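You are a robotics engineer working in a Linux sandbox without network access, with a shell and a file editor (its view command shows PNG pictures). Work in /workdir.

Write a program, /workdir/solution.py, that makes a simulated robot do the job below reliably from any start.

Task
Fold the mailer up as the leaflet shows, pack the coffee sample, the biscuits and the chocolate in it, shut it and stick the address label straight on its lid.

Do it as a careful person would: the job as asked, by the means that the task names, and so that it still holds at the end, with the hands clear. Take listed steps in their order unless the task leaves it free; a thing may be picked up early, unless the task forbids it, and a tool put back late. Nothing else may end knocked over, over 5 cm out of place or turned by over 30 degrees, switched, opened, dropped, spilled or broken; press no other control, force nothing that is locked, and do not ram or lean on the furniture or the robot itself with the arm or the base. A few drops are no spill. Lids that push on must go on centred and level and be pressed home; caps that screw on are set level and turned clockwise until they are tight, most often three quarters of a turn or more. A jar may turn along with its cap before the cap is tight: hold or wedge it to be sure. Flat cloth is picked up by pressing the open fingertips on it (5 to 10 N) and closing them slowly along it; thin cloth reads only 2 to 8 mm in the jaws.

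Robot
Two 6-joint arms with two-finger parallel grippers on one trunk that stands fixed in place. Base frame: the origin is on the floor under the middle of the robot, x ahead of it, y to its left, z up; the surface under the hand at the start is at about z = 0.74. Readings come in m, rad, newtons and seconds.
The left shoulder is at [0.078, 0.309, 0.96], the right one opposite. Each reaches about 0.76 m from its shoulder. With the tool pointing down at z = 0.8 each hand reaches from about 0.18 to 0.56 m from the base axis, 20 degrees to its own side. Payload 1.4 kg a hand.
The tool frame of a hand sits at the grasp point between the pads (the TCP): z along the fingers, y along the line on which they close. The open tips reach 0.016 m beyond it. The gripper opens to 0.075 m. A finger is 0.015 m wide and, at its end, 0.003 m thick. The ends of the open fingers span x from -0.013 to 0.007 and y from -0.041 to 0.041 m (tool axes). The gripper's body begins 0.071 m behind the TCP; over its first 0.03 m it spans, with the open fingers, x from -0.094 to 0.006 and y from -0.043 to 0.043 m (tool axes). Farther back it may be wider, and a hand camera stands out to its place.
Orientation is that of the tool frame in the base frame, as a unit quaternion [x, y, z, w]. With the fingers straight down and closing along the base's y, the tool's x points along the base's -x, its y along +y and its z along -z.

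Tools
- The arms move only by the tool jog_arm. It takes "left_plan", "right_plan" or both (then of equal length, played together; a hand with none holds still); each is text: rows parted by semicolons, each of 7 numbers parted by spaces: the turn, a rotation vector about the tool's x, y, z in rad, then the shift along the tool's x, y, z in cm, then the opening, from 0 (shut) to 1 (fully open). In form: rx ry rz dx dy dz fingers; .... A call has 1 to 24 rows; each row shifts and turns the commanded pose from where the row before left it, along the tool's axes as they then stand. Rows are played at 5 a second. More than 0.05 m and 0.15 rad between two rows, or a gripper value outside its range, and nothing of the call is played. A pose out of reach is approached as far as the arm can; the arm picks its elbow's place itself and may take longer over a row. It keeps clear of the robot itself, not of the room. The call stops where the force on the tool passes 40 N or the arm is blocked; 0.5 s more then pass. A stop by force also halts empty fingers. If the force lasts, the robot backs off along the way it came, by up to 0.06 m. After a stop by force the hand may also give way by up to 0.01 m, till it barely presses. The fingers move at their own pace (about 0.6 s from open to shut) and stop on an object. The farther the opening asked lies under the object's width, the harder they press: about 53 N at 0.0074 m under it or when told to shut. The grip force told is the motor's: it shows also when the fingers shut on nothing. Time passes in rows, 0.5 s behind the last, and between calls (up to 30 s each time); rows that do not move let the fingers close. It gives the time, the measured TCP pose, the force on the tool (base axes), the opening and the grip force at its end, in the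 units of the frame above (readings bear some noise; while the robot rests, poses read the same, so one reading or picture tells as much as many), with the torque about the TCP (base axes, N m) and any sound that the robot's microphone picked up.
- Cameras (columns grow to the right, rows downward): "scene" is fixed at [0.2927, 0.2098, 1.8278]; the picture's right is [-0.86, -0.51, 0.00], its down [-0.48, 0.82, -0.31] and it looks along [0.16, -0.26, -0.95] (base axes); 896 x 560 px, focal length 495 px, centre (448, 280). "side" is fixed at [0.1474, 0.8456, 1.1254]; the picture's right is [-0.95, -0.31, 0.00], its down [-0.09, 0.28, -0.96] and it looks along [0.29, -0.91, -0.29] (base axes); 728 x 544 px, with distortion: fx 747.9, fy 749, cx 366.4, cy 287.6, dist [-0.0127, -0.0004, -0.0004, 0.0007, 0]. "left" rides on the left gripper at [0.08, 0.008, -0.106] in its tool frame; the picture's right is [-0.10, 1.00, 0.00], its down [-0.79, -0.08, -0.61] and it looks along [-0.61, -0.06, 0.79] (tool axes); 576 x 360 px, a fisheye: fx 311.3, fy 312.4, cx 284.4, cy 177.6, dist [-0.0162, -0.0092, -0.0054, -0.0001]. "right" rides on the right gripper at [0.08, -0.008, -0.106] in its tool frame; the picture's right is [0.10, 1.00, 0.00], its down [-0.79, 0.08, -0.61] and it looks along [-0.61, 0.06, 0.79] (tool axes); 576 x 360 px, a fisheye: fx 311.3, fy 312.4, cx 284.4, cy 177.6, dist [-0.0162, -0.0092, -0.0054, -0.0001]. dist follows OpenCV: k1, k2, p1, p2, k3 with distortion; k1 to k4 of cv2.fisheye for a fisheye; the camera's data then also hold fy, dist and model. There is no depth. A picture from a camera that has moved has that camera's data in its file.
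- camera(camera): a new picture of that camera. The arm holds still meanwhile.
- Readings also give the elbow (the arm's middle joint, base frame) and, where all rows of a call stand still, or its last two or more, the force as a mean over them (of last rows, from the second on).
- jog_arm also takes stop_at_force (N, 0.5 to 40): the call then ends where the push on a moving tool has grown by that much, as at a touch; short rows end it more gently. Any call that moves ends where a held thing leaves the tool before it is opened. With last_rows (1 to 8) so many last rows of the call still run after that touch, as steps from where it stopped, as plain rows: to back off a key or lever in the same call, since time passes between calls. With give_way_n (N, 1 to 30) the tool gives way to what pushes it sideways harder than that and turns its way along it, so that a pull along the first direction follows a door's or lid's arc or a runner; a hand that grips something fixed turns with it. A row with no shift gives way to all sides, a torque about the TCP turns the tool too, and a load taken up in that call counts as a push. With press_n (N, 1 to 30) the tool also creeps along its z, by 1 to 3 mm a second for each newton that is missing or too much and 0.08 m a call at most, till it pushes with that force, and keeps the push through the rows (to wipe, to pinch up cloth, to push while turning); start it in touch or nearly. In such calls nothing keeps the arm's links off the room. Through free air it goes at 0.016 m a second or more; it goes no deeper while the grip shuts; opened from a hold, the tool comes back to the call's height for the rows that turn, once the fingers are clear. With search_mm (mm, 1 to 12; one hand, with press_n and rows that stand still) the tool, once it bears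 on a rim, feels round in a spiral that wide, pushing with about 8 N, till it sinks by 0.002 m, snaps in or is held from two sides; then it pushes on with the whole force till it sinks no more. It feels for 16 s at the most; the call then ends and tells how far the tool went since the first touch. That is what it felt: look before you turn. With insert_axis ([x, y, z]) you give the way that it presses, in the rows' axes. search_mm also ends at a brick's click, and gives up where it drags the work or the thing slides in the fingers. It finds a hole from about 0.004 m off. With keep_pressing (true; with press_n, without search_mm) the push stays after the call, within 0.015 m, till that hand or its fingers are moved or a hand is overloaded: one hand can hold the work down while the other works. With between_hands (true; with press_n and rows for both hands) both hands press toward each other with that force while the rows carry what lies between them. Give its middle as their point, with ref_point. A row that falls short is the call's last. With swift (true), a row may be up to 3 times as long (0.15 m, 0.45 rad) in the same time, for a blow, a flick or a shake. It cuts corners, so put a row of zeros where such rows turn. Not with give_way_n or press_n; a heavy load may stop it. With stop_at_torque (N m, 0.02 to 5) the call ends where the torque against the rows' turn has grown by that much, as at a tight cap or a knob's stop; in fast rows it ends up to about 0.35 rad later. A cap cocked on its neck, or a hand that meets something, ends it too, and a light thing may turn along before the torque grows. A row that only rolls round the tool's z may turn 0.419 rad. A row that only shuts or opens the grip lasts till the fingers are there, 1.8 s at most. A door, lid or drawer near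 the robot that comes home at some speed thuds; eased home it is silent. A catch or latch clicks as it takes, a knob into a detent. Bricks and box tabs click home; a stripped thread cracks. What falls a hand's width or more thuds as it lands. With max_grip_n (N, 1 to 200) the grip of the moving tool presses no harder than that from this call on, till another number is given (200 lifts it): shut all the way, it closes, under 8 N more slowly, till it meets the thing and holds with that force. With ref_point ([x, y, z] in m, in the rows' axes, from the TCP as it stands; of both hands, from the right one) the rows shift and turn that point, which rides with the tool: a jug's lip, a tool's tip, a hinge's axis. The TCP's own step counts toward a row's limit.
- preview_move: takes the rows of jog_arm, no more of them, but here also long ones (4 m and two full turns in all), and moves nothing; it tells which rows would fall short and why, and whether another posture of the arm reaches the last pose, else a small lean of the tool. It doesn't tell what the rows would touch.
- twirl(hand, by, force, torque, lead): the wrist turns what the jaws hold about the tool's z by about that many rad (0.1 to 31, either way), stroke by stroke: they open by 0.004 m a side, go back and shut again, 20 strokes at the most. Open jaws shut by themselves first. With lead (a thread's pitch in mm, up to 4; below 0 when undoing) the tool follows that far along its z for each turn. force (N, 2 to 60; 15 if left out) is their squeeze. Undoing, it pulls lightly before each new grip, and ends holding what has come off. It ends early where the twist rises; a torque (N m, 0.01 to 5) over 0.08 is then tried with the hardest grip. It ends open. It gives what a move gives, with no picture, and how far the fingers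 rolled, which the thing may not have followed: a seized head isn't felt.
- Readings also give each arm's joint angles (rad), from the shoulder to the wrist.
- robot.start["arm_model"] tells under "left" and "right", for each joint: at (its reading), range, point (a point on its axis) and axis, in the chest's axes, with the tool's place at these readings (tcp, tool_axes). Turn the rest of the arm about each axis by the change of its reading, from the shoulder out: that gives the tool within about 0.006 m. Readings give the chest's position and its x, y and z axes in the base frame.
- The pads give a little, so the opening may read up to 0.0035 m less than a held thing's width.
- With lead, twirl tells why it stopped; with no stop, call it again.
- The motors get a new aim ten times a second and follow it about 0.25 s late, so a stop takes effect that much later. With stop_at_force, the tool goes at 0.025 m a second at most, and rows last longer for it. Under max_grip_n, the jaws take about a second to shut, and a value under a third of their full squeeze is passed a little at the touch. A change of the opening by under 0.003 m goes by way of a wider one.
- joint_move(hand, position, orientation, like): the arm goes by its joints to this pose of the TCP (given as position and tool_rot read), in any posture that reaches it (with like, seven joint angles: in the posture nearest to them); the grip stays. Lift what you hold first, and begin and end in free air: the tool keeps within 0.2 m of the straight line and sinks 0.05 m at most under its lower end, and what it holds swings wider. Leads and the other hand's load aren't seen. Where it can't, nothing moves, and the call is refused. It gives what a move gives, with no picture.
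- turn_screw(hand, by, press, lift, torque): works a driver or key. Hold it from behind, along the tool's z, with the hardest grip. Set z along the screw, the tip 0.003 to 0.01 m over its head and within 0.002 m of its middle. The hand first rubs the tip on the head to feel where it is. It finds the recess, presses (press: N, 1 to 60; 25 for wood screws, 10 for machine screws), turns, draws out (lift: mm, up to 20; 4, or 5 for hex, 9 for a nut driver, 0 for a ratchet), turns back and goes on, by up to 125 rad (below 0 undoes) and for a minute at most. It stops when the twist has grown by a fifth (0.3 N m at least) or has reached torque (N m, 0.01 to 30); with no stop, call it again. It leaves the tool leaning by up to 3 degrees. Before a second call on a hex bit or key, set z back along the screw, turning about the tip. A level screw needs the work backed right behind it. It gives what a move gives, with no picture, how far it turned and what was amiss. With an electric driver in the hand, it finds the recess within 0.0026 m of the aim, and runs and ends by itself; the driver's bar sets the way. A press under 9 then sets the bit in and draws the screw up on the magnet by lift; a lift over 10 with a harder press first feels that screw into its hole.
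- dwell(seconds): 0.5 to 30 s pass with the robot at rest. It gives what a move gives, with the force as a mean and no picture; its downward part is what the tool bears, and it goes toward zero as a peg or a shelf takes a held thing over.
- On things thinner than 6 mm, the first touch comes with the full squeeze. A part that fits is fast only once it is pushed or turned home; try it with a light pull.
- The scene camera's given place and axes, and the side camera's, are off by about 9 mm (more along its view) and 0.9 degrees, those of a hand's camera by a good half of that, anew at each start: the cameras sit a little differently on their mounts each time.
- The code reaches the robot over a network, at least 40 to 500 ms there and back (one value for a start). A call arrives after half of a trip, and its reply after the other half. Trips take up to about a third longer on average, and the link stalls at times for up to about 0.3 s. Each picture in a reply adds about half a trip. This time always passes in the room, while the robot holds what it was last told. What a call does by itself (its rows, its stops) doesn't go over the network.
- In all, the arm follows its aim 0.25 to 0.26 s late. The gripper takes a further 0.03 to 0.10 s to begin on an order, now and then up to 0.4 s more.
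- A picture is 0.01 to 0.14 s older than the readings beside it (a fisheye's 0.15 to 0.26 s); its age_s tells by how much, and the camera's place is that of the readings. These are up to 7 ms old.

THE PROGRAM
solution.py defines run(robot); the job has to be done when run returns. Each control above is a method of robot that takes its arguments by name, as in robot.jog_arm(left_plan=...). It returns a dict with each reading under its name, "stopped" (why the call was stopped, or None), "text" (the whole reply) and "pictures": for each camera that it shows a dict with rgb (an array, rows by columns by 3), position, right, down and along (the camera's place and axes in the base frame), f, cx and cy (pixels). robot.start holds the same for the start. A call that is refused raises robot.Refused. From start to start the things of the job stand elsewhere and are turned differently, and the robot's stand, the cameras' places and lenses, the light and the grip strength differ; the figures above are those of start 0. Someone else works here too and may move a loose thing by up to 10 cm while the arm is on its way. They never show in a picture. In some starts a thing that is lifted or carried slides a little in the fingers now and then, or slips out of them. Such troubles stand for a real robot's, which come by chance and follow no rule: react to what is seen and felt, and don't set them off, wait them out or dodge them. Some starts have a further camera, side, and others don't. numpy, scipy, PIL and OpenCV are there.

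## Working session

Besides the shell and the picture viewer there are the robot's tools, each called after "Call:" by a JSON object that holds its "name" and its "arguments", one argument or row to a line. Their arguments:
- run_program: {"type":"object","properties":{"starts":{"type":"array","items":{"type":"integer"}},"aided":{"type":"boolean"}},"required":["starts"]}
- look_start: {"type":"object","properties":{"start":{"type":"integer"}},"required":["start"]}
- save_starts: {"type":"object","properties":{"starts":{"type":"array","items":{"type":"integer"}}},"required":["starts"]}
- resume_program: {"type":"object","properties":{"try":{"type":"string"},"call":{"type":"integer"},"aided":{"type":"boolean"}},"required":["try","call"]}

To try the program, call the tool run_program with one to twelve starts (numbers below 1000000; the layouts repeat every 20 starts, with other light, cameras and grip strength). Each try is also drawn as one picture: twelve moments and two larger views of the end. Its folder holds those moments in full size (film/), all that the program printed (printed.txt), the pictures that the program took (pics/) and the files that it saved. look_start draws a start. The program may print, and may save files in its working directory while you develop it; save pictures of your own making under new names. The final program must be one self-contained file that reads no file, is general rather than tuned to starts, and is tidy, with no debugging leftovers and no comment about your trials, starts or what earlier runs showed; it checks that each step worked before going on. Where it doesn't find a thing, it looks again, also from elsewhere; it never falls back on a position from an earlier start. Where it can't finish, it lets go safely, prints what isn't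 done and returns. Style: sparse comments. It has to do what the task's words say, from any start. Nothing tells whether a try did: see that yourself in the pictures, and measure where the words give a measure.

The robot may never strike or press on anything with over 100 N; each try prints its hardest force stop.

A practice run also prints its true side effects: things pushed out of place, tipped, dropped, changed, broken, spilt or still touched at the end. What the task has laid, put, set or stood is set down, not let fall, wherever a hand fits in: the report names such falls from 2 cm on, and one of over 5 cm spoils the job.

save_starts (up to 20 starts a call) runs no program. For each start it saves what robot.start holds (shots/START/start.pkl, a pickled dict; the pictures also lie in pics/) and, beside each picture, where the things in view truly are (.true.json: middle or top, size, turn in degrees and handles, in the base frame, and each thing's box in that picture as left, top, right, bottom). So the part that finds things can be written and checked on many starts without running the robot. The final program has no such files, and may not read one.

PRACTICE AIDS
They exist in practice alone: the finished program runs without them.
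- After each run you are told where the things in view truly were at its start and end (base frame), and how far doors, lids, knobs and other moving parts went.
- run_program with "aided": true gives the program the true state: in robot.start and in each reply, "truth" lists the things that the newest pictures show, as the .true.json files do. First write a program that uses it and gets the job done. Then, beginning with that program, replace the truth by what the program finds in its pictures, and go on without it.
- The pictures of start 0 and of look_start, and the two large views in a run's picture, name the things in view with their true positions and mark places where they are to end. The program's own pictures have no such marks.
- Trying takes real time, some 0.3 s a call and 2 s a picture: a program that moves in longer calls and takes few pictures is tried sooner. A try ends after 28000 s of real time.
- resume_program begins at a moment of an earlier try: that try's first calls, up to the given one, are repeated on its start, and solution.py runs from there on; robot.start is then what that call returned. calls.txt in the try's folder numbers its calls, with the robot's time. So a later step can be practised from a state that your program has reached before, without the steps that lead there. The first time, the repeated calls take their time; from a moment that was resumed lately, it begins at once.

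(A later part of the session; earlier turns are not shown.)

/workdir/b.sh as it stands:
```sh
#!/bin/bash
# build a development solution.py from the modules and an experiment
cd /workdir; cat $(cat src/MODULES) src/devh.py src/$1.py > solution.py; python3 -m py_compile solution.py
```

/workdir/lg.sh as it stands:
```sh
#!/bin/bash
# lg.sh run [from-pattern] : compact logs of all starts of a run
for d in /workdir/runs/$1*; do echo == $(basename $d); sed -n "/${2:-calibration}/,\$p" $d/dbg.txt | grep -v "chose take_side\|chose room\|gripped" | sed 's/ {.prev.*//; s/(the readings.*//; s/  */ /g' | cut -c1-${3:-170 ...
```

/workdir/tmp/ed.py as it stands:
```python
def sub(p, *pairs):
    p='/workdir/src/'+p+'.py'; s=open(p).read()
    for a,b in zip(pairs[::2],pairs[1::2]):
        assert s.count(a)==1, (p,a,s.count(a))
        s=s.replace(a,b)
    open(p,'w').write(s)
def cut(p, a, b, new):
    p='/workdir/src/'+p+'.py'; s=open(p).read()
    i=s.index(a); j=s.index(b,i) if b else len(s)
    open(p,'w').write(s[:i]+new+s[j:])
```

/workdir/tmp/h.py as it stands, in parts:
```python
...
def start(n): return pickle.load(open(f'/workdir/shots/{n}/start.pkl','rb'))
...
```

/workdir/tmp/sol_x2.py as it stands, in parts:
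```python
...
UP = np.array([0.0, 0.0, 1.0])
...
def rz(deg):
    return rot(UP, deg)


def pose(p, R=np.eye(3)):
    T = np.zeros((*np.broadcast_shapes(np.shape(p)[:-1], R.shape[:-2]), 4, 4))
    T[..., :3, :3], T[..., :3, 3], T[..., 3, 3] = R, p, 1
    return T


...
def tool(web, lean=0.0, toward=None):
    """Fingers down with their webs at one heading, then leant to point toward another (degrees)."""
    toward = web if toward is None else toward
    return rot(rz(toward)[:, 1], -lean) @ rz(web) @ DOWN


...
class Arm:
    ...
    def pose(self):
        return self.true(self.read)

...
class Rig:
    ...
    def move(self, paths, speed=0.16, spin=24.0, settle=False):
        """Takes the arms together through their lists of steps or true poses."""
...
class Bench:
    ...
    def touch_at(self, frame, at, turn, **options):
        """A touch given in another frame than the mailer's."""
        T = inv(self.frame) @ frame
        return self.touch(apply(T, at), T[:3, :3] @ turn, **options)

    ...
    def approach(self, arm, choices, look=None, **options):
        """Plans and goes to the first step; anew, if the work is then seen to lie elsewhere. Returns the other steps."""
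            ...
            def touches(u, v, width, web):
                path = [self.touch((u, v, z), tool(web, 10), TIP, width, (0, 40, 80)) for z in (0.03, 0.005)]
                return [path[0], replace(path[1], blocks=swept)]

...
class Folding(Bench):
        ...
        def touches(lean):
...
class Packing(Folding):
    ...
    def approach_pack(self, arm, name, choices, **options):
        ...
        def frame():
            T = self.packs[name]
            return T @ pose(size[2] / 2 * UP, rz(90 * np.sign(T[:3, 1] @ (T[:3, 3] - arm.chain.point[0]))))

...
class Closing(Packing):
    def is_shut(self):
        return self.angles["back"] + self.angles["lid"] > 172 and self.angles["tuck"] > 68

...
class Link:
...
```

```bash
cd /workdir; free -m | head -2; cat > tmp/e5.py <<'EOF'
import sys; sys.path.insert(0,'/workdir/tmp')
from ed import sub, cut
sub('fold', '["back"] * (self.angles["back"] > 10))', '["back"] if self.angles["back"] > 10 else [])')
sub('label', '''["shut the lid"] * (not self.is_shut())''', '''["shut the lid"] * (not self.is_shut())''')
cut('pack', '''        def touches(lean, depth):''', '''        self.rig.move({arm: steps[0]}, speed=0.05, settle=True)''', '''        def touches(lean, depth):
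            x, press = (size[1] / 2 + depth * np.tan(np.radians(lean)), 0) if depth else (0.012 - size[1] / 2, 5)
            path = [(x + 0.6 * depth, 0.03, 0), (x + 0.6 * depth, -depth, 0), (x, -depth, press), (x - way, -depth, press), (x - way + 0.008, 0.02, 0)]
            return [self.touch_at(frame(), (x, 0, z), tool(0, lean), tip=(0.0065, 0, 0.016), width=0.05, push=-force * UP, without=(name,))
                    for x, z, force in path]

        ways = (25, 0.009), (35, 0.009), (45, 0.009), (53, 0.007), (55, 0.005), (45, 0), (53, 0)
        steps = self.approach_pack(arm, name, lambda: itertools.starmap(touches, ways))
''')
sub('pack', 'Hooks both fingertips behind a pack that lies too far off and draws it nearer.', 'Draws a pack that lies too far off nearer, with both fingertips hooked behind it or else pressed on it.')
sub('label', 'steps = self.approach(arm, taking, look)', 'steps = self.approach(arm, taking, look, limit=0.01)')
sub('devh', 'if FAKE: return self.frame, guess, 100, 100', '''if FAKE: return self.frame @ pose(np.r_[np.random.normal(0, 0.0006, 2), 0], rz(np.random.normal(0, 0.3))), {k: np.float64(a + (k in parts) * np.random.normal(0, 1)) for k, a in guess.items()}, 100, 100''')
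sub('devh', '''            Link.last = r; Link.truth = {}
''', '''            Link.last = r; Link.truth = {}
            if r["time_s"] > Link.until: raise TimeoutError("stage too long")
''', 'n = 0; truth = {}', 'until = 450; n = 0; truth = {}', '''    twin = copy.deepcopy(job, {id(job.rig.robot): None, id(job.views): []}); twin.planned''', '''    Link.until = min(Link.last["time_s"] + 330, 1600)
    twin = copy.deepcopy(job, {id(job.rig.robot): None, id(job.views): []}); twin.planned''', '''job.rig.robot = robot
''', '''job.rig.robot = robot; Link.until = robot.start["time_s"] + 330
''')
EOF
python3 tmp/e5.py; ./b.sh x2; (OMP_NUM_THREADS=1 timeout 560 python3 fake.py 18 2>&1 | cut -c1-170 | grep -v "chose take_side\|chose room" > tmp/fa.txt) & OMP_NUM_THREADS=1 timeout 560 python3 fake.py 11 2>&1 | cut -c1-170 | grep -v "chose take_side\|chose room"; wait; cat tmp/fa.txt
```

```text
               total        used        free      shared  buff/cache   available
Mem:            3987         339        3604          13         267        3648
=== start 11
 chose fold_back_ear 0 left left lack 0.0
 chose fold_back 0 (0.345 -0.030 0) lack 0.0
 chose swing_back_wall 0 left lack 0.0
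 chose fold_front 2 (0.375 -0.010 0) right lack 2.4
 chose fold_side 0 (0.376 -0.011 0) left lack 0.0
 chose fold_side 0 (0.378 -0.011 -0) right lack 0.6
 chose pack 0 (0.345 -0.035 0) lack 1.8
 chose stow 1 biscuits left False lack 4.7
 chose stow 0 biscuits left False lack 4.5
  plan stow perform left lack 4.5 front choice 0
  plan stow perform left lack 4.5 front choice 0
 chose stow 0 coffee sample left False lack 0.0
 chose stow 0 coffee sample left False lack 0.0
 chose stow 1 chocolate left True lack 1.1
 chose stow 2 chocolate left True lack 1.3
 chose finish 0 (0.344 -0.032 -1) lack 0.3
 chose bend_tuck 0 left lack 0.0
 chose shut_lid 0 left lack 0.0
 chose square_up 0 left lack 0.0
 chose <lambda> 22 right 45 -24 90 lack 9.5
  plan lay_label transfer left lack 5.1 other arm choice 2
   label miss [-0.  0.  0.] [0. 0. 0.]
  plan lay_label transfer left lack 4.0 other arm choice 2
 chose smooth_label 0 left lack 0.8
robot time 674 s, 293 calls, 177 pics, cpu 146 s
=== start 18
 chose fold_back_ear 0 left left lack 0.0
 chose fold_back 0 (0.345 -0.030 0) lack 0.0
 chose swing_back_wall 0 left lack 0.0
 chose fold_front 0 (0.375 -0.035 0) right lack 2.8
  plan work sweep_ear left lack 4.4 left front ear choice 0
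 chose fold_side 0 (0.373 -0.036 1) left lack 1.3
  plan approach roll_side left lack 3.4 lid choice 0
 chose fold_side 1 (0.390 -0.035 0) right lack 0.2
 chose pack 3 (0.345 -0.035 9) lack 2.4
 chose stow 2 chocolate left False lack 0.8
 chose stow 0 chocolate left False lack 0.4
 chose stow 2 biscuits left True lack 0.5
 chose stow 2 biscuits left True lack 0.5
 chose stow 1 coffee sample left True lack 0.2
 chose stow 2 coffee sample left True lack 0.4
 chose finish 0 (0.360 -0.040 0) lack 2.0
 chose bend_tuck 0 left lack 0.0
 chose shut_lid 0 left lack 0.0
 chose square_up 0 left lack 0.0
 chose <lambda> 0 right 52 0 90 lack 0.0
   label miss [0. 0. 0.] [0. 0. 0.]
 chose smooth_label 0 left lack 0.0
robot time 693 s, 302 calls, 180 pics, cpu 191 s
```

Call:
{"name": "run_program", "arguments": {
  "starts": [37,21,24,22,26,38,31,29],
  "aided": true
}}

```text
start 37: the program ran to its end; ended at 1602 s after 1164 calls; force stops 0; side effects: gift box lid is still touched; picture: runs/080_start37/film.png
truly, at the start (base frame, m): mailer middle [0.341, -0.033, 0.741], turned -101.0 degrees; coffee sample middle [0.593, 0.288, 0.756], turned 88.0 degrees; mailer inside top [0.345, -0.034, 0.743], turned -101.0 degrees; biscuits middle [0.499, 0.302, 0.756], turned 79.0 degrees; chocolate middle [0.407, 0.305, 0.756], turned 87.0 degrees; address label middle [0.436, -0.362, 0.815], turned -101.0 degrees; mailer front wall middle [0.249, -0.015, 0.741], turned to 0.0 degrees (shut 90.0, open 0.0); mailer right front ear middle [0.228, -0.13, 0.741], turned to -0.0 degrees (shut 90.0, open 0.0); mailer right outer wall middle [0.317, -0.16, 0.741], turned to -0.0 degrees (shut 90.0, open 0.0); mailer right wall top middle [0.309, -0.198,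 0.741], turned to 0.0 degrees (shut 90.0, open 0.0); mailer back wall middle [0.434, -0.051, 0.741], turned to -0.0 degrees (shut 90.0, open 0.0); mailer left front ear middle [0.272, 0.099, 0.741], turned to -0.0 degrees (shut 90.0, open 0.0); mailer right back ear middle [0.41, -0.165, 0.741], turned to 0.0 degrees (shut 90.0, open 0.0); mailer right inner wall middle [0.302, -0.235, 0.741], turned to 0.0 degrees (shut 90.0, open 0.0); mailer left outer wall middle [0.366, 0.093, 0.741], turned to -0.0 degrees (shut 90.0, open 0.0); mailer left wall top middle [0.373, 0.132, 0.741], turned to 0.0 degrees (shut 90.0, open 0.0)
truly, at the end (base frame, m): mailer middle [0.333, -0.029, 0.741], turned -91.0 degrees; coffee sample middle [0.334, -0.028, 0.783], turned -91.0 degrees; mailer inside top [0.337, -0.029, 0.743], turned -91.0 degrees; biscuits middle [0.334, -0.027, 0.751], turned -90.0 degrees; chocolate middle [0.332, -0.027, 0.767], turned -91.0 degrees; address label middle [0.436, -0.362, 0.815], turned -101.0 degrees; mailer tuck flap middle [0.284, -0.028, 0.885], turned to 52.8 degrees (shut 90.0, open 0.0); mailer lid middle [0.357, -0.029, 0.851], turned to 52.6 degrees (shut 90.0, open 0.0); mailer right lid wing middle [0.338, -0.108, 0.832], turned to 95.6 degrees (shut 90.0, open 0.0); mailer left lid wing middle [0.34, 0.051, 0.832], turned to 95.2 degrees (shut 90.0, open 0.0); mailer front wall middle [0.272, -0.028, 0.777], turned to 86.4 degrees (shut 90.0, open 0.0); mailer right wall top middle [0.331, -0.119, 0.813], turned to 84.9 degrees (shut 90.0, open 0.0); mailer left wall top middle [0.335, 0.062, 0.813], turned to 81.0 degrees (shut 90.0, open 0.0); mailer right front ear middle [0.297, -0.118, 0.777], turned to 89.5 degrees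 (shut 90.0, open 0.0); mailer left front ear middle [0.3, 0.062, 0.777], turned to 89.5 degrees (shut 90.0, open 0.0); mailer right inner wall middle [0.331, -0.115, 0.778], turned to 94.5 degrees (shut 90.0, open 0.0)
truly, parts that move: mailer front wall turns from 90 (shut) to 0 (open) degrees: 0 at the start, 0 to 161.8 on the way, 86.4 at the end; mailer right front ear turns from 90 (shut) to 0 (open) degrees: -0 at the start, -78.9 to 161.6 on the way, 89.5 at the end; mailer right outer wall turns from 90 (shut) to 0 (open) degrees: -0 at the start, -0.2 to 90.3 on the way, 89.6 at the end; mailer right wall top turns from 90 (shut) to 0 (open) degrees: 0 at the start, 0 to 86.6 on the way, 84.9 at the end; mailer back wall turns from 90 (shut) to 0 (open) degrees: -0 at the start, -0.5 to 92.3 on the way, 84.3 at the end; mailer left front ear turns from 90 (shut) to 0 (open) degrees: -0 at the start, -78.9 to 161.8 on the way, 89.5 at the end; mailer right back ear turns from 90 (shut) to 0 (open) degrees: 0 at the start, 0 to 172 on the way, 89.5 at the end; mailer right inner wall turns from 90 (shut) to 0 (open) degrees: 0 at the start, 0 to 106.1 on the way, 94.5 at the end
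CRASH

start 21: the program ran to its end; ended at 802 s after 460 calls; force stops 0; side effects: gift box is still touched; picture: runs/080_start21/film.png
truly, at the start (base frame, m): mailer middle [0.3, -0.044, 0.741], turned -78.0 degrees; coffee sample middle [0.29, 0.321, 0.756], turned -79.0 degrees; mailer inside top [0.304, -0.044, 0.743], turned -78.0 degrees; biscuits middle [0.384, 0.329, 0.756], turned -88.0 degrees; chocolate middle [0.475, 0.348, 0.756], turned -80.0 degrees; address label middle [0.402, -0.361, 0.815], turned -103.0 degrees; mailer right outer wall middle [0.328, -0.17, 0.741], turned to -0.0 degrees (shut 90.0, open 0.0); mailer left inner wall middle [0.256, 0.157, 0.741], turned to 0.0 degrees (shut 90.0, open 0.0); mailer right back ear middle [0.416, -0.138, 0.741], turned to 0.0 degrees (shut 90.0, open 0.0); mailer back wall middle [0.393, -0.024, 0.741], turned to -0.0 degrees (shut 90.0, open 0.0); mailer right wall top middle [0.336, -0.208, 0.741], turned to 0.0 degrees (shut 90.0, open 0.0); mailer left wall top middle [0.264, 0.12, 0.741], turned to 0.0 degrees (shut 90.0, open 0.0); mailer right front ear middle [0.234, -0.178, 0.741], turned to -0.0 degrees (shut 90.0, open 0.0); mailer front wall middle [0.208, -0.064, 0.741], turned to 0.0 degrees (shut 90.0, open 0.0); mailer left back ear middle [0.366, 0.089, 0.741], turned to 0.0 degrees (shut 90.0, open 0.0); gift goods board middle [0.384, 0.333, 0.744], turned -83.0 degrees
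truly, at the end (base frame, m): mailer middle [0.378, -0.028, 0.741], turned -89.0 degrees; coffee sample middle [0.29, 0.321, 0.756], turned -79.0 degrees; mailer inside top [0.382, -0.027, 0.743], turned -89.0 degrees; biscuits middle [0.384, 0.329, 0.756], turned -88.0 degrees; chocolate middle [0.475, 0.348, 0.756], turned -80.0 degrees; address label middle [0.402, -0.361, 0.815], turned -103.0 degrees; mailer left back ear middle [0.445, 0.061, 0.784], turned to 96.1 degrees (shut 90.0, open 0.0); mailer left front ear middle [0.338, 0.064, 0.779], turned to 84.0 degrees (shut 90.0, open 0.0); mailer back wall middle [0.465, -0.025, 0.764], turned to 39.5 degrees (shut 90.0, open 0.0); mailer left outer wall middle [0.375, 0.101, 0.742], turned to 0.0 degrees (shut 90.0, open 0.0); mailer front wall middle [0.314, -0.029, 0.776], turned to 81.1 degrees (shut 90.0, open 0.0); mailer left wall top middle [0.374, 0.14, 0.742], turned to 0.3 degrees (shut 90.0, open 0.0); mailer right front ear middle [0.342, -0.119, 0.779], turned to 89.5 degrees (shut 90.0, open 0.0); mailer right back ear middle [0.449, -0.116, 0.784], turned to 90.0 degrees (shut 90.0, open 0.0); mailer lid middle [0.536, -0.023, 0.823], turned to -0.1 degrees (shut 90.0, open 0.0); mailer left inner wall middle [0.373, 0.179, 0.742], turned to -0.1 degrees (shut 90.0, open 0.0)
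truly, parts that move: mailer right outer wall turns from 90 (shut) to 0 (open) degrees: -0 at the start, -0 to 3.2 on the way, 0 at the end; mailer left inner wall turns from 90 (shut) to 0 (open) degrees: 0 at the start, -0.1 to 0 on the way, -0.1 at the end; mailer right back ear turns from 90 (shut) to 0 (open) degrees: 0 at the start, 0 to 172 on the way, 90 at the end; mailer back wall turns from 90 (shut) to 0 (open) degrees: -0 at the start, -0.3 to 92.3 on the way, 39.5 at the end; mailer right wall top turns from 90 (shut) to 0 (open) degrees: 0 at the start, 0 to 0 on the way, -0 at the end; mailer left wall top turns from 90 (shut) to 0 (open) degrees: 0 at the start, 0 to 0.3 on the way, 0.3 at the end; mailer right front ear turns from 90 (shut) to 0 (open) degrees: -0 at the start, -78.9 to 163.1 on the way, 89.5 at the end; mailer front wall turns from 90 (shut) to 0 (open) degrees: 0 at the start, 0 to 161.9 on the way, 81.1 at the end
CRASH

start 24: the program ran to its end; ended at 1032 s after 692 calls; force stops 0; side effects: gift box right back ear is still touched; gift box left side is still touched; gift box left roll is still touched; gift box left inner is still touched; gift box right front ear is still touched; picture: runs/080_start24/film.png
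truly, at the start (base frame, m): mailer middle [0.418, -0.133, 0.741], turned -85.0 degrees; coffee sample middle [0.406, 0.259, 0.756], turned -80.0 degrees; mailer inside top [0.422, -0.133, 0.743], turned -85.0 degrees; biscuits middle [0.501, 0.266, 0.756], turned -89.0 degrees; chocolate middle [0.591, 0.283, 0.756], turned -81.0 degrees; address label middle [0.516, -0.45, 0.815], turned -82.0 degrees; mailer front wall middle [0.324, -0.141, 0.741], turned to 0.0 degrees (shut 90.0, open 0.0); mailer left front ear middle [0.315, -0.025, 0.741], turned to -0.0 degrees (shut 90.0, open 0.0); mailer right front ear middle [0.335, -0.257, 0.741], turned to -0.0 degrees (shut 90.0, open 0.0); mailer left outer wall middle [0.407, -0.004, 0.741], turned to -0.0 degrees (shut 90.0, open 0.0); mailer right outer wall middle [0.429, -0.261, 0.741], turned to -0.0 degrees (shut 90.0, open 0.0); mailer left wall top middle [0.403, 0.034, 0.741], turned to 0.0 degrees (shut 90.0, open 0.0); mailer right wall top middle [0.432, -0.3, 0.741], turned to 0.0 degrees (shut 90.0, open 0.0); mailer back wall middle [0.512, -0.125, 0.741], turned to -0.0 degrees (shut 90.0, open 0.0); mailer left inner wall middle [0.4, 0.072, 0.741], turned to 0.0 degrees (shut 90.0, open 0.0); mailer right inner wall middle [0.435, -0.338, 0.741], turned to 0.0 degrees (shut 90.0, open 0.0)
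truly, at the end (base frame, m): mailer middle [0.409, -0.087, 0.744], turned -90.0 degrees; coffee sample middle [0.406, 0.259, 0.756], turned -80.0 degrees; mailer inside top [0.413, -0.087, 0.745], turned -90.0 degrees; biscuits middle [0.501, 0.266, 0.756], turned -89.0 degrees; chocolate middle [0.591, 0.283, 0.756], turned -81.0 degrees; address label middle [0.516, -0.45, 0.815], turned -82.0 degrees; mailer left inner wall middle [0.409, -0.008, 0.818], turned to 89.5 degrees (shut 90.0, open 0.0); mailer right back ear middle [0.442, -0.179, 0.777], turned to 89.4 degrees (shut 90.0, open 0.0); mailer left wall top middle [0.409, 0.027, 0.818], turned to 22.9 degrees (shut 90.0, open 0.0); mailer left back ear middle [0.443, 0.002, 0.781], turned to 88.7 degrees (shut 90.0, open 0.0); mailer left outer wall middle [0.409, 0.017, 0.78], turned to 71.0 degrees (shut 90.0, open 0.0); mailer right front ear middle [0.374, -0.181, 0.777], turned to 83.5 degrees (shut 90.0, open 0.0); mailer right outer wall middle [0.408, -0.216, 0.741], turned to 1.5 degrees (shut 90.0, open 0.0); mailer left front ear middle [0.375, 0.003, 0.782], turned to 87.2 degrees (shut 90.0, open 0.0); mailer left lid wing middle [0.473, 0.017, 0.875], turned to 0.1 degrees (shut 90.0, open 0.0); mailer right wall top middle [0.408, -0.255, 0.742], turned to -0.0 degrees (shut 90.0, open 0.0)
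truly, parts that move: mailer front wall turns from 90 (shut) to 0 (open) degrees: 0 at the start, 0 to 161.8 on the way, 81.6 at the end; mailer left front ear turns from 90 (shut) to 0 (open) degrees: -0 at the start, -78.9 to 159.6 on the way, 87.2 at the end; mailer right front ear turns from 90 (shut) to 0 (open) degrees: -0 at the start, -78.9 to 159.5 on the way, 83.5 at the end; mailer left outer wall turns from 90 (shut) to 0 (open) degrees: -0 at the start, -0.2 to 90.4 on the way, 71 at the end; mailer right outer wall turns from 90 (shut) to 0 (open) degrees: -0 at the start, -0 to 11.7 on the way, 1.5 at the end; mailer left wall top turns from 90 (shut) to 0 (open) degrees: 0 at the start, 0 to 68.3 on the way, 22.9 at the end; mailer right wall top turns from 90 (shut) to 0 (open) degrees: 0 at the start, 0 to 0 on the way, -0 at the end; mailer back wall turns from 90 (shut) to 0 (open) degrees: -0 at the start, -0.1 to 92.3 on the way, 88 at the end
CRASH

start 22: the program ran to its end; ended at 25 s after 15 calls; force stops 0; side effects: none; picture: runs/080_start22/film.png
truly, at the start (base frame, m): mailer middle [0.31, -0.223, 0.741], turned -116.0 degrees; coffee sample middle [0.422, 0.21, 0.756], turned -101.0 degrees; mailer inside top [0.314, -0.225, 0.743], turned -116.0 degrees; biscuits middle [0.513, 0.182, 0.756], turned -110.0 degrees; chocolate middle [0.603, 0.166, 0.756], turned -102.0 degrees; address label middle [0.403, -0.541, 0.815], turned -65.0 degrees; mailer back wall middle [0.395, -0.265, 0.741], turned to -0.0 degrees (shut 90.0, open 0.0); mailer left outer wall middle [0.367, -0.108, 0.741], turned to -0.0 degrees (shut 90.0, open 0.0); mailer front wall middle [0.225, -0.182, 0.741], turned to 0.0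 degrees (shut 90.0, open 0.0); mailer left back ear middle [0.445, -0.16, 0.741], turned to 0.0 degrees (shut 90.0, open 0.0); mailer left wall top middle [0.384, -0.073, 0.741], turned to 0.0 degrees (shut 90.0, open 0.0); mailer left front ear middle [0.277, -0.078, 0.741], turned to -0.0 degrees (shut 90.0, open 0.0); green t-shirt middle [0.453, 0.433, 0.784]; mailer right outer wall middle [0.253, -0.339, 0.741], turned to -0.0 degrees (shut 90.0, open 0.0); mailer right back ear middle [0.342, -0.369, 0.741], turned to 0.0 degrees (shut 90.0, open 0.0); mailer lid middle [0.478, -0.306, 0.741], turned to -0.0 degrees (shut 90.0, open 0.0)
truly, at the end (base frame, m): mailer middle [0.31, -0.223, 0.741], turned -116.0 degrees; coffee sample middle [0.422, 0.21, 0.756], turned -101.0 degrees; mailer inside top [0.314, -0.225, 0.743], turned -116.0 degrees; biscuits middle [0.513, 0.182, 0.756], turned -110.0 degrees; chocolate middle [0.603, 0.166, 0.756], turned -102.0 degrees; address label middle [0.403, -0.541, 0.815], turned -65.0 degrees; mailer front wall middle [0.225, -0.182, 0.741], turned to 0.0 degrees (shut 90.0, open 0.0); mailer left outer wall middle [0.367, -0.108, 0.741], turned to -0.0 degrees (shut 90.0, open 0.0); mailer left front ear middle [0.277, -0.078, 0.741], turned to -0.0 degrees (shut 90.0, open 0.0); mailer left wall top middle [0.384, -0.073, 0.741], turned to 0.0 degrees (shut 90.0, open 0.0); mailer back wall middle [0.395, -0.265, 0.741], turned to -0.0 degrees (shut 90.0, open 0.0); mailer left back ear middle [0.445, -0.16, 0.741], turned to 0.0 degrees (shut 90.0, open 0.0); mailer left inner wall middle [0.4, -0.038, 0.741], turned to 0.0 degrees (shut 90.0, open 0.0); mailer right front ear middle [0.175, -0.287, 0.741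], turned to -0.0 degrees (shut 90.0, open 0.0); mailer right outer wall middle [0.253, -0.339, 0.741], turned to -0.0 degrees (shut 90.0, open 0.0); mailer right back ear middle [0.342, -0.369, 0.741], turned to 0.0 degrees (shut 90.0, open 0.0)
truly, parts that move: mailer back wall turns from 90 (shut) to 0 (open) degrees: -0 at the start, -0 to -0 on the way, -0 at the end; mailer left outer wall turns from 90 (shut) to 0 (open) degrees: -0 at the start, -0 to -0 on the way, -0 at the end; mailer front wall turns from 90 (shut) to 0 (open) degrees: 0 at the start, 0 to 0 on the way, 0 at the end; mailer left back ear turns from 90 (shut) to 0 (open) degrees: 0 at the start, 0 to 0 on the way, 0 at the end; mailer left wall top turns from 90 (shut) to 0 (open) degrees: 0 at the start, 0 to 0 on the way, 0 at the end; mailer left front ear turns from 90 (shut) to 0 (open) degrees: -0 at the start, -0 to -0 on the way, -0 at the end; mailer right outer wall turns from 90 (shut) to 0 (open) degrees: -0 at the start, -0 to -0 on the way, -0 at the end; mailer right back ear turns from 90 (shut) to 0 (open) degrees: 0 at the start, 0 to 0 on the way, 0 at the end
CRASH

start 26: the program ran to its end; ended at 988 s after 794 calls; force stops 0; side effects: gift box right front ear is still touched; gift box right back ear is still touched; gift box left side is still touched; gift box left inner is still touched; picture: runs/080_start26/film.png
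truly, at the start (base frame, m): mailer middle [0.3, -0.075, 0.741], turned -123.0 degrees; coffee sample middle [0.523, 0.312, 0.756], turned -99.0 degrees; mailer inside top [0.303, -0.077, 0.743], turned -123.0 degrees; biscuits middle [0.615, 0.287, 0.756], turned -108.0 degrees; chocolate middle [0.707, 0.274, 0.756], turned -100.0 degrees; address label middle [0.381, -0.434, 0.815], turned -83.0 degrees; mailer back wall middle [0.379, -0.126, 0.741], turned to -0.0 degrees (shut 90.0, open 0.0); mailer right outer wall middle [0.23, -0.184, 0.741], turned to -0.0 degrees (shut 90.0, open 0.0); mailer right back ear middle [0.315, -0.224, 0.741], turned to 0.0 degrees (shut 90.0, open 0.0); mailer right wall top middle [0.209, -0.217, 0.741], turned to 0.0 degrees (shut 90.0, open 0.0); mailer front wall middle [0.22, -0.025, 0.741], turned to 0.0 degrees (shut 90.0, open 0.0); mailer right front ear middle [0.158, -0.123, 0.741], turned to -0.0 degrees (shut 90.0, open 0.0); green t-shirt middle [0.453, 0.533, 0.784]; mailer right inner wall middle [0.189, -0.249, 0.741], turned to 0.0 degrees (shut 90.0, open 0.0); mailer lid middle [0.457, -0.176, 0.741], turned to -0.0 degrees (shut 90.0, open 0.0); mailer right lid wing middle [0.399, -0.268, 0.741], turned to 0.0 degrees (shut 90.0, open 0.0)
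truly, at the end (base frame, m): mailer middle [0.376, -0.033, 0.742], turned -96.0 degrees; coffee sample middle [0.523, 0.312, 0.756], turned -99.0 degrees; mailer inside top [0.38, -0.033, 0.743], turned -96.0 degrees; biscuits middle [0.615, 0.287, 0.756], turned -108.0 degrees; chocolate middle [0.707, 0.274, 0.756], turned -100.0 degrees; address label middle [0.381, -0.434, 0.815], turned -83.0 degrees; mailer right back ear middle [0.398, -0.128, 0.775], turned to 85.3 degrees (shut 90.0, open 0.0); mailer left inner wall middle [0.385, 0.054, 0.781], turned to 121.8 degrees (shut 90.0, open 0.0); mailer left outer wall middle [0.386, 0.06, 0.777], turned to 90.4 degrees (shut 90.0, open 0.0); mailer left back ear middle [0.417, 0.053, 0.775], turned to 89.9 degrees (shut 90.0, open 0.0); mailer left wall top middle [0.386, 0.057, 0.814], turned to 57.7 degrees (shut 90.0, open 0.0); mailer left front ear middle [0.353, 0.06, 0.776], turned to 89.9 degrees (shut 90.0, open 0.0); mailer right front ear middle [0.333, -0.122, 0.776], turned to 83.0 degrees (shut 90.0, open 0.0); mailer right outer wall middle [0.362, -0.161, 0.742], turned to 0.1 degrees (shut 90.0, open 0.0); mailer right wall top middle [0.358, -0.2, 0.742], turned to -0.0 degrees (shut 90.0, open 0.0); mailer left lid wing middle [0.446, 0.069, 0.87], turned to -1.6 degrees (shut 90.0, open 0.0)
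truly, parts that move: mailer back wall turns from 90 (shut) to 0 (open) degrees: -0 at the start, -0.8 to 92.3 on the way, 91.2 at the end; mailer right outer wall turns from 90 (shut) to 0 (open) degrees: -0 at the start, -0.1 to 11.3 on the way, 0.1 at the end; mailer right back ear turns from 90 (shut) to 0 (open) degrees: 0 at the start, 0 to 172 on the way, 85.3 at the end; mailer right wall top turns from 90 (shut) to 0 (open) degrees: 0 at the start, 0 to 0 on the way, -0 at the end; mailer front wall turns from 90 (shut) to 0 (open) degrees: 0 at the start, 0 to 161.5 on the way, 85.3 at the end; mailer right front ear turns from 90 (shut) to 0 (open) degrees: -0 at the start, -78.4 to 163.9 on the way, 83 at the end; mailer right inner wall turns from 90 (shut) to 0 (open) degrees: 0 at the start, 0 to 0 on the way, -0 at the end; mailer lid turns from 90 (shut) to 0 (open) degrees: -0 at the start, -1.8 to 0.4 on the way, -1.8 at the end
CRASH

start 38: the program ran to its end; ended at 227 s after 127 calls; force stops 0; side effects: none; picture: runs/080_start38/film.png
truly, at the start (base frame, m): mailer middle [0.405, -0.13, 0.741], turned -111.0 degrees; coffee sample middle [0.736, 0.2, 0.756], turned 79.0 degrees; mailer inside top [0.409, -0.131, 0.743], turned -111.0 degrees; biscuits middle [0.645, 0.228, 0.756], turned 70.0 degrees; chocolate middle [0.554, 0.245, 0.756], turned 78.0 degrees; address label middle [0.476, -0.491, 0.815], turned -107.0 degrees; mailer front wall middle [0.317, -0.097, 0.741], turned to 0.0 degrees (shut 90.0, open 0.0); mailer right front ear middle [0.277, -0.206, 0.741], turned to -0.0 degrees (shut 90.0, open 0.0); mailer right outer wall middle [0.359, -0.251, 0.741], turned to -0.0 degrees (shut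 90.0, open 0.0); mailer left front ear middle [0.359, 0.012, 0.741], turned to -0.0 degrees (shut 90.0, open 0.0); mailer right wall top middle [0.346, -0.287, 0.741], turned to 0.0 degrees (shut 90.0, open 0.0); mailer left outer wall middle [0.451, -0.009, 0.741], turned to -0.0 degrees (shut 90.0, open 0.0); mailer back wall middle [0.494, -0.164, 0.741], turned to -0.0 degrees (shut 90.0, open 0.0); mailer right inner wall middle [0.332, -0.323, 0.741], turned to 0.0 degrees (shut 90.0, open 0.0); mailer right back ear middle [0.451, -0.272, 0.741], turned to 0.0 degrees (shut 90.0, open 0.0); mailer left wall top middle [0.465, 0.027, 0.741], turned to 0.0 degrees (shut 90.0, open 0.0)
truly, at the end (base frame, m): mailer middle [0.405, -0.13, 0.741], turned -111.0 degrees; coffee sample middle [0.736, 0.2, 0.756], turned 79.0 degrees; mailer inside top [0.409, -0.131, 0.743], turned -111.0 degrees; biscuits middle [0.645, 0.228, 0.756], turned 70.0 degrees; chocolate middle [0.554, 0.245, 0.756], turned 78.0 degrees; address label middle [0.476, -0.491, 0.815], turned -107.0 degrees; mailer right inner wall middle [0.332, -0.323, 0.741], turned to 0.0 degrees (shut 90.0, open 0.0); mailer right wall top middle [0.346, -0.287, 0.741], turned to 0.0 degrees (shut 90.0, open 0.0); mailer right outer wall middle [0.359, -0.251, 0.741], turned to -0.0 degrees (shut 90.0, open 0.0); mailer right front ear middle [0.277, -0.206, 0.741], turned to -0.0 degrees (shut 90.0, open 0.0); mailer right back ear middle [0.451, -0.272, 0.741], turned to 0.0 degrees (shut 90.0, open 0.0); label feeder middle [0.514, -0.503, 0.777], turned -107.0 degrees; green t-shirt middle [0.552, 0.483, 0.784]; mailer right lid wing middle [0.542, -0.298, 0.741], turned to 0.0 degrees (shut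 90.0, open 0.0); mailer front wall middle [0.317, -0.097, 0.741], turned to 0.0 degrees (shut 90.0, open 0.0); mailer back wall middle [0.494, -0.164, 0.741], turned to -0.0 degrees (shut 90.0, open 0.0)
truly, parts that move: mailer front wall turns from 90 (shut) to 0 (open) degrees: 0 at the start, 0 to 0 on the way, 0 at the end; mailer right front ear turns from 90 (shut) to 0 (open) degrees: -0 at the start, -0 to -0 on the way, -0 at the end; mailer right outer wall turns from 90 (shut) to 0 (open) degrees: -0 at the start, -0 to -0 on the way, -0 at the end; mailer left front ear turns from 90 (shut) to 0 (open) degrees: -0 at the start, -0 to -0 on the way, -0 at the end; mailer right wall top turns from 90 (shut) to 0 (open) degrees: 0 at the start, 0 to 0 on the way, 0 at the end; mailer left outer wall turns from 90 (shut) to 0 (open) degrees: -0 at the start, -0 to -0 on the way, -0 at the end; mailer back wall turns from 90 (shut) to 0 (open) degrees: -0 at the start, -0 to -0 on the way, -0 at the end; mailer right inner wall turns from 90 (shut) to 0 (open) degrees: 0 at the start, 0 to 0 on the way, 0 at the end
CRASH

start 31: the program ran to its end; ended at 1234 s after 945 calls; force stops 0; side effects: none; picture: runs/080_start31/film.png
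truly, at the start (base frame, m): mailer middle [0.346, -0.016, 0.741], turned -73.0 degrees; coffee sample middle [0.522, 0.394, 0.756], turned -93.0 degrees; mailer inside top [0.35, -0.015, 0.743], turned -73.0 degrees; biscuits middle [0.615, 0.378, 0.756], turned -102.0 degrees; chocolate middle [0.708, 0.374, 0.756], turned -94.0 degrees; address label middle [0.42, -0.34, 0.815], turned -62.0 degrees; mailer front wall middle [0.256, -0.044, 0.741], turned to 0.0 degrees (shut 90.0, open 0.0); mailer right front ear middle [0.292, -0.155, 0.741], turned to -0.0 degrees (shut 90.0, open 0.0); mailer right outer wall middle [0.385, -0.139, 0.741], turned to -0.0 degrees (shut 90.0, open 0.0); mailer left front ear middle [0.222, 0.068, 0.741], turned to -0.0 degrees (shut 90.0, open 0.0); mailer right wall top middle [0.396, -0.176, 0.741], turned to 0.0 degrees (shut 90.0, open 0.0); mailer left outer wall middle [0.308, 0.107, 0.741], turned to -0.0 degrees (shut 90.0, open 0.0); mailer back wall middle [0.436, 0.013, 0.741], turned to -0.0 degrees (shut 90.0, open 0.0); mailer right back ear middle [0.47, -0.099, 0.741], turned to 0.0 degrees (shut 90.0, open 0.0); mailer right inner wall middle [0.408, -0.212, 0.741], turned to 0.0 degrees (shut 90.0, open 0.0); mailer left wall top middle [0.296, 0.144, 0.741], turned to 0.0 degrees (shut 90.0, open 0.0)
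truly, at the end (base frame, m): mailer middle [0.346, -0.037, 0.741], turned -90.0 degrees; coffee sample middle [0.522, 0.394, 0.756], turned -93.0 degrees; mailer inside top [0.35, -0.037, 0.743], turned -90.0 degrees; biscuits middle [0.615, 0.378, 0.756], turned -102.0 degrees; chocolate middle [0.708, 0.374, 0.756], turned -94.0 degrees; address label middle [0.42, -0.34, 0.815], turned -62.0 degrees; label feeder middle [0.456, -0.321, 0.777], turned -62.0 degrees; mailer right lid wing middle [0.419, -0.145, 0.869], turned to 0.1 degrees (shut 90.0, open 0.0); mailer right wall top middle [0.346, -0.127, 0.813], turned to 84.4 degrees (shut 90.0, open 0.0); green t-shirt middle [0.452, 0.633, 0.784]; mailer right front ear middle [0.312, -0.127, 0.777], turned to 89.5 degrees (shut 90.0, open 0.0); mailer right outer wall middle [0.346, -0.13, 0.777], turned to 89.6 degrees (shut 90.0, open 0.0); mailer right inner wall middle [0.346, -0.123, 0.778], turned to 95.0 degrees (shut 90.0, open 0.0); mailer right back ear middle [0.383, -0.127, 0.778], turned to 89.5 degrees (shut 90.0, open 0.0); mailer left lid wing middle [0.419, 0.072, 0.869], turned to 0.1 degrees (shut 90.0, open 0.0); mailer left wall top middle [0.346, 0.054, 0.813], turned to 83.3 degrees (shut 90.0, open 0.0)
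truly, parts that move: mailer front wall turns from 90 (shut) to 0 (open) degrees: 0 at the start, 0 to 161.5 on the way, 87.1 at the end; mailer right front ear turns from 90 (shut) to 0 (open) degrees: -0 at the start, -78.5 to 159.4 on the way, 89.5 at the end; mailer right outer wall turns from 90 (shut) to 0 (open) degrees: -0 at the start, -0 to 90.3 on the way, 89.6 at the end; mailer left front ear turns from 90 (shut) to 0 (open) degrees: -0 at the start, -78.5 to 159.5 on the way, 89.5 at the end; mailer right wall top turns from 90 (shut) to 0 (open) degrees: 0 at the start, 0 to 88.6 on the way, 84.4 at the end; mailer left outer wall turns from 90 (shut) to 0 (open) degrees: -0 at the start, -0.3 to 90.3 on the way, 89.6 at the end; mailer back wall turns from 90 (shut) to 0 (open) degrees: -0 at the start, -0 to 92.3 on the way, 83.8 at the end; mailer right back ear turns from 90 (shut) to 0 (open) degrees: 0 at the start, 0 to 172 on the way, 89.5 at the end
CRASH

start 29: the program ran to its end; ended at 431 s after 257 calls; force stops 0; side effects: gift box back is still touched; picture: runs/080_start29/film.png
truly, at the start (base frame, m): mailer middle [0.292, -0.099, 0.741], turned -63.0 degrees; coffee sample middle [0.614, 0.277, 0.756], turned 85.0 degrees; mailer inside top [0.296, -0.097, 0.743], turned -63.0 degrees; biscuits middle [0.521, 0.296, 0.756], turned 76.0 degrees; chocolate middle [0.429, 0.304, 0.756], turned 84.0 degrees; address label middle [0.453, -0.426, 0.815], turned -126.0 degrees; mailer right outer wall middle [0.35, -0.214, 0.741], turned to -0.0 degrees (shut 90.0, open 0.0); mailer back wall middle [0.377, -0.056, 0.741], turned to -0.0 degrees (shut 90.0, open 0.0); mailer front wall middle [0.208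, -0.141, 0.741], turned to 0.0 degrees (shut 90.0, open 0.0); mailer right back ear middle [0.428, -0.161, 0.741], turned to 0.0 degrees (shut 90.0, open 0.0); mailer right front ear middle [0.261, -0.245, 0.741], turned to -0.0 degrees (shut 90.0, open 0.0); mailer right wall top middle [0.368, -0.249, 0.741], turned to 0.0 degrees (shut 90.0, open 0.0); green t-shirt middle [0.453, 0.533, 0.784]; mailer left outer wall middle [0.234, 0.016, 0.741], turned to -0.0 degrees (shut 90.0, open 0.0); mailer right inner wall middle [0.385, -0.283, 0.741], turned to 0.0 degrees (shut 90.0, open 0.0); mailer left back ear middle [0.323, 0.047, 0.741], turned to 0.0 degrees (shut 90.0, open 0.0)
truly, at the end (base frame, m): mailer middle [0.292, -0.099, 0.742], turned -63.0 degrees; coffee sample middle [0.614, 0.277, 0.756], turned 85.0 degrees; mailer inside top [0.295, -0.097, 0.743], turned -63.0 degrees; biscuits middle [0.521, 0.296, 0.756], turned 76.0 degrees; chocolate middle [0.429, 0.304, 0.756], turned 84.0 degrees; address label middle [0.453, -0.426, 0.815], turned -126.0 degrees; mailer back wall middle [0.376, -0.057, 0.741], turned to 0.0 degrees (shut 90.0, open 0.0); mailer left back ear middle [0.328, 0.037, 0.763], turned to 54.8 degrees (shut 90.0, open 0.0); mailer right back ear middle [0.427, -0.161, 0.742], turned to 0.2 degrees (shut 90.0, open 0.0); mailer left wall top middle [0.217, 0.051, 0.742], turned to -0.0 degrees (shut 90.0, open 0.0); mailer left outer wall middle [0.234, 0.016, 0.742], turned to -0.0 degrees (shut 90.0, open 0.0); mailer left inner wall middle [0.2, 0.085, 0.742], turned to -0.0 degrees (shut 90.0, open 0.0); mailer lid middle [0.459, -0.015, 0.741], turned to 0.0 degrees (shut 90.0, open 0.0); mailer right lid wing middle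 [0.508, -0.112, 0.742], turned to 0.2 degrees (shut 90.0, open 0.0); mailer left lid wing middle [0.411, 0.082, 0.742], turned to 0.1 degrees (shut 90.0, open 0.0); mailer right outer wall middle [0.349, -0.214, 0.742], turned to 0.0 degrees (shut 90.0, open 0.0)
truly, parts that move: mailer right outer wall turns from 90 (shut) to 0 (open) degrees: -0 at the start, -0 to -0 on the way, 0 at the end; mailer back wall turns from 90 (shut) to 0 (open) degrees: -0 at the start, -0 to -0 on the way, 0 at the end; mailer front wall turns from 90 (shut) to 0 (open) degrees: 0 at the start, 0 to 0 on the way, -0 at the end; mailer right back ear turns from 90 (shut) to 0 (open) degrees: 0 at the start, 0 to 0.2 on the way, 0.2 at the end; mailer right front ear turns from 90 (shut) to 0 (open) degrees: -0 at the start, -0 to -0 on the way, -0 at the end; mailer right wall top turns from 90 (shut) to 0 (open) degrees: 0 at the start, 0 to 0 on the way, -0 at the end; mailer left outer wall turns from 90 (shut) to 0 (open) degrees: -0 at the start, -0 to -0 on the way, -0 at the end; mailer right inner wall turns from 90 (shut) to 0 (open) degrees: 0 at the start, 0 to 0 on the way, -0 at the end
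CRASH
```

```bash
cd /workdir; for s in 22 38 29; do ./lg.sh 080_start$s "." 200 | awk '!s[substr($0,index($0,"]"))]++' | head -24; done
```

```text
== 080_start22
[15] CRASH Failed('the left arm cannot reach [ 0.4 -0.2 0.9]') ['begin:2286', 'calibrate:1134', 'move:778']
[15] END real=92 pics=5
== 080_start38
[43] calibration [6, 6] 2.62
[85] calibration [6, 6] 2.39
[127] calibration [6, 6] 2.35
[127] CRASH Failed('the flat mailer could not be found and measured') ['begin:2286', 'calibrate:1146']
[127] END real=421 pics=39
== 080_start29
[43] calibration [6, 6] 0.89
[44] CHECKPOINT cal t=94 real=168 pics=14
[48] chose fold_back_ear 0 left left lack 0.0
[68] see (0.286 -0.111 26) err [ 0.7 -0.1] -0.1 349/439 
[79] see (0.286 -0.110 26) err [1. 0.4] -0.1 322/418 Lbear=44/44 
[104] see (0.286 -0.111 26) err [ 0.1 -0.3] -0.1 542/640 
[117] over l tip [93. 39.1 3.8] miss [ 3. -11.9 -5.8] w 0.2 f [0. 0. 0.]
[123] see (0.286 -0.111 26) err [ 1. -0.2] 0.0 386/451 Lbear=56/56 
[132] over l tip [93.9 39.9 2.8] miss [ 3.9 -11.1 -6.7] w 0.2 f [-3. 2. 2.]
[138] see (0.286 -0.111 26) err [ 1. -0.3] 0.0 389/451 Lbear=56/56 
[149] over l tip [91.7 39.8 3.1] miss [ 1.7 -11.2 -6.5] w 0.2 f [-4. 3. 1.]
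[155] see (0.286 -0.111 26) err [ 0.9 -0.3] 0.0 391/453 Lbear=57/57 
[164] over l tip [93.2 40. 2.1] miss [ 3.2 -11. -7.4] w 0.2 f [-4. 4. 1.]
[170] see (0.286 -0.111 26) err [ 0.8 -0.3] -0.0 388/454 Lbear=56/56 
[176] over l tip [91.3 39.7 2.3] miss [ 1.3 -11.3 -7.2] w 0.2 f [-5. 5. 2.]
[182] see (0.286 -0.111 26) err [ 0.9 -0.3] -0.0 389/447 Lbear=56/56 
[182] STAGE FAILED the left back ear flap does not stand (it did not take)
[193] see (0.285 -0.111 26) err [-0.2 -0.3] -0.2 847/878 back=-1 lid=1 front=1/-0 Louter=-0 Ltop=-0 Linner=-0/-0 Router=1/0 Rtop=-0/-0 Rinner=-0/-0 tuck=2 Lfear=-16 Lbear=56 Lwing=-0 Rfear=1/-0 Rbear=
[215] see (0.286 -0.111 26) err [ 0.2 -0.1] -0.1 569/655 
[219] over l tip [91.4 39.5 2. ] miss [ 1.8 -11.4 -7.5] w 0.2 f [-4. 4. 2.]
[225] see (0.286 -0.111 26) err [ 0.6 -0.1] -0.1 379/447 Lbear=57/56 
[233] over l tip [91.8 39.4 2.3] miss [ 1.8 -11.6 -7.2] w 0.2 f [-2. 3. 2.]
[239] see (0.286 -0.111 26) err [ 0.6 -0.1] -0.1 388/460 Lbear=56/56 
```

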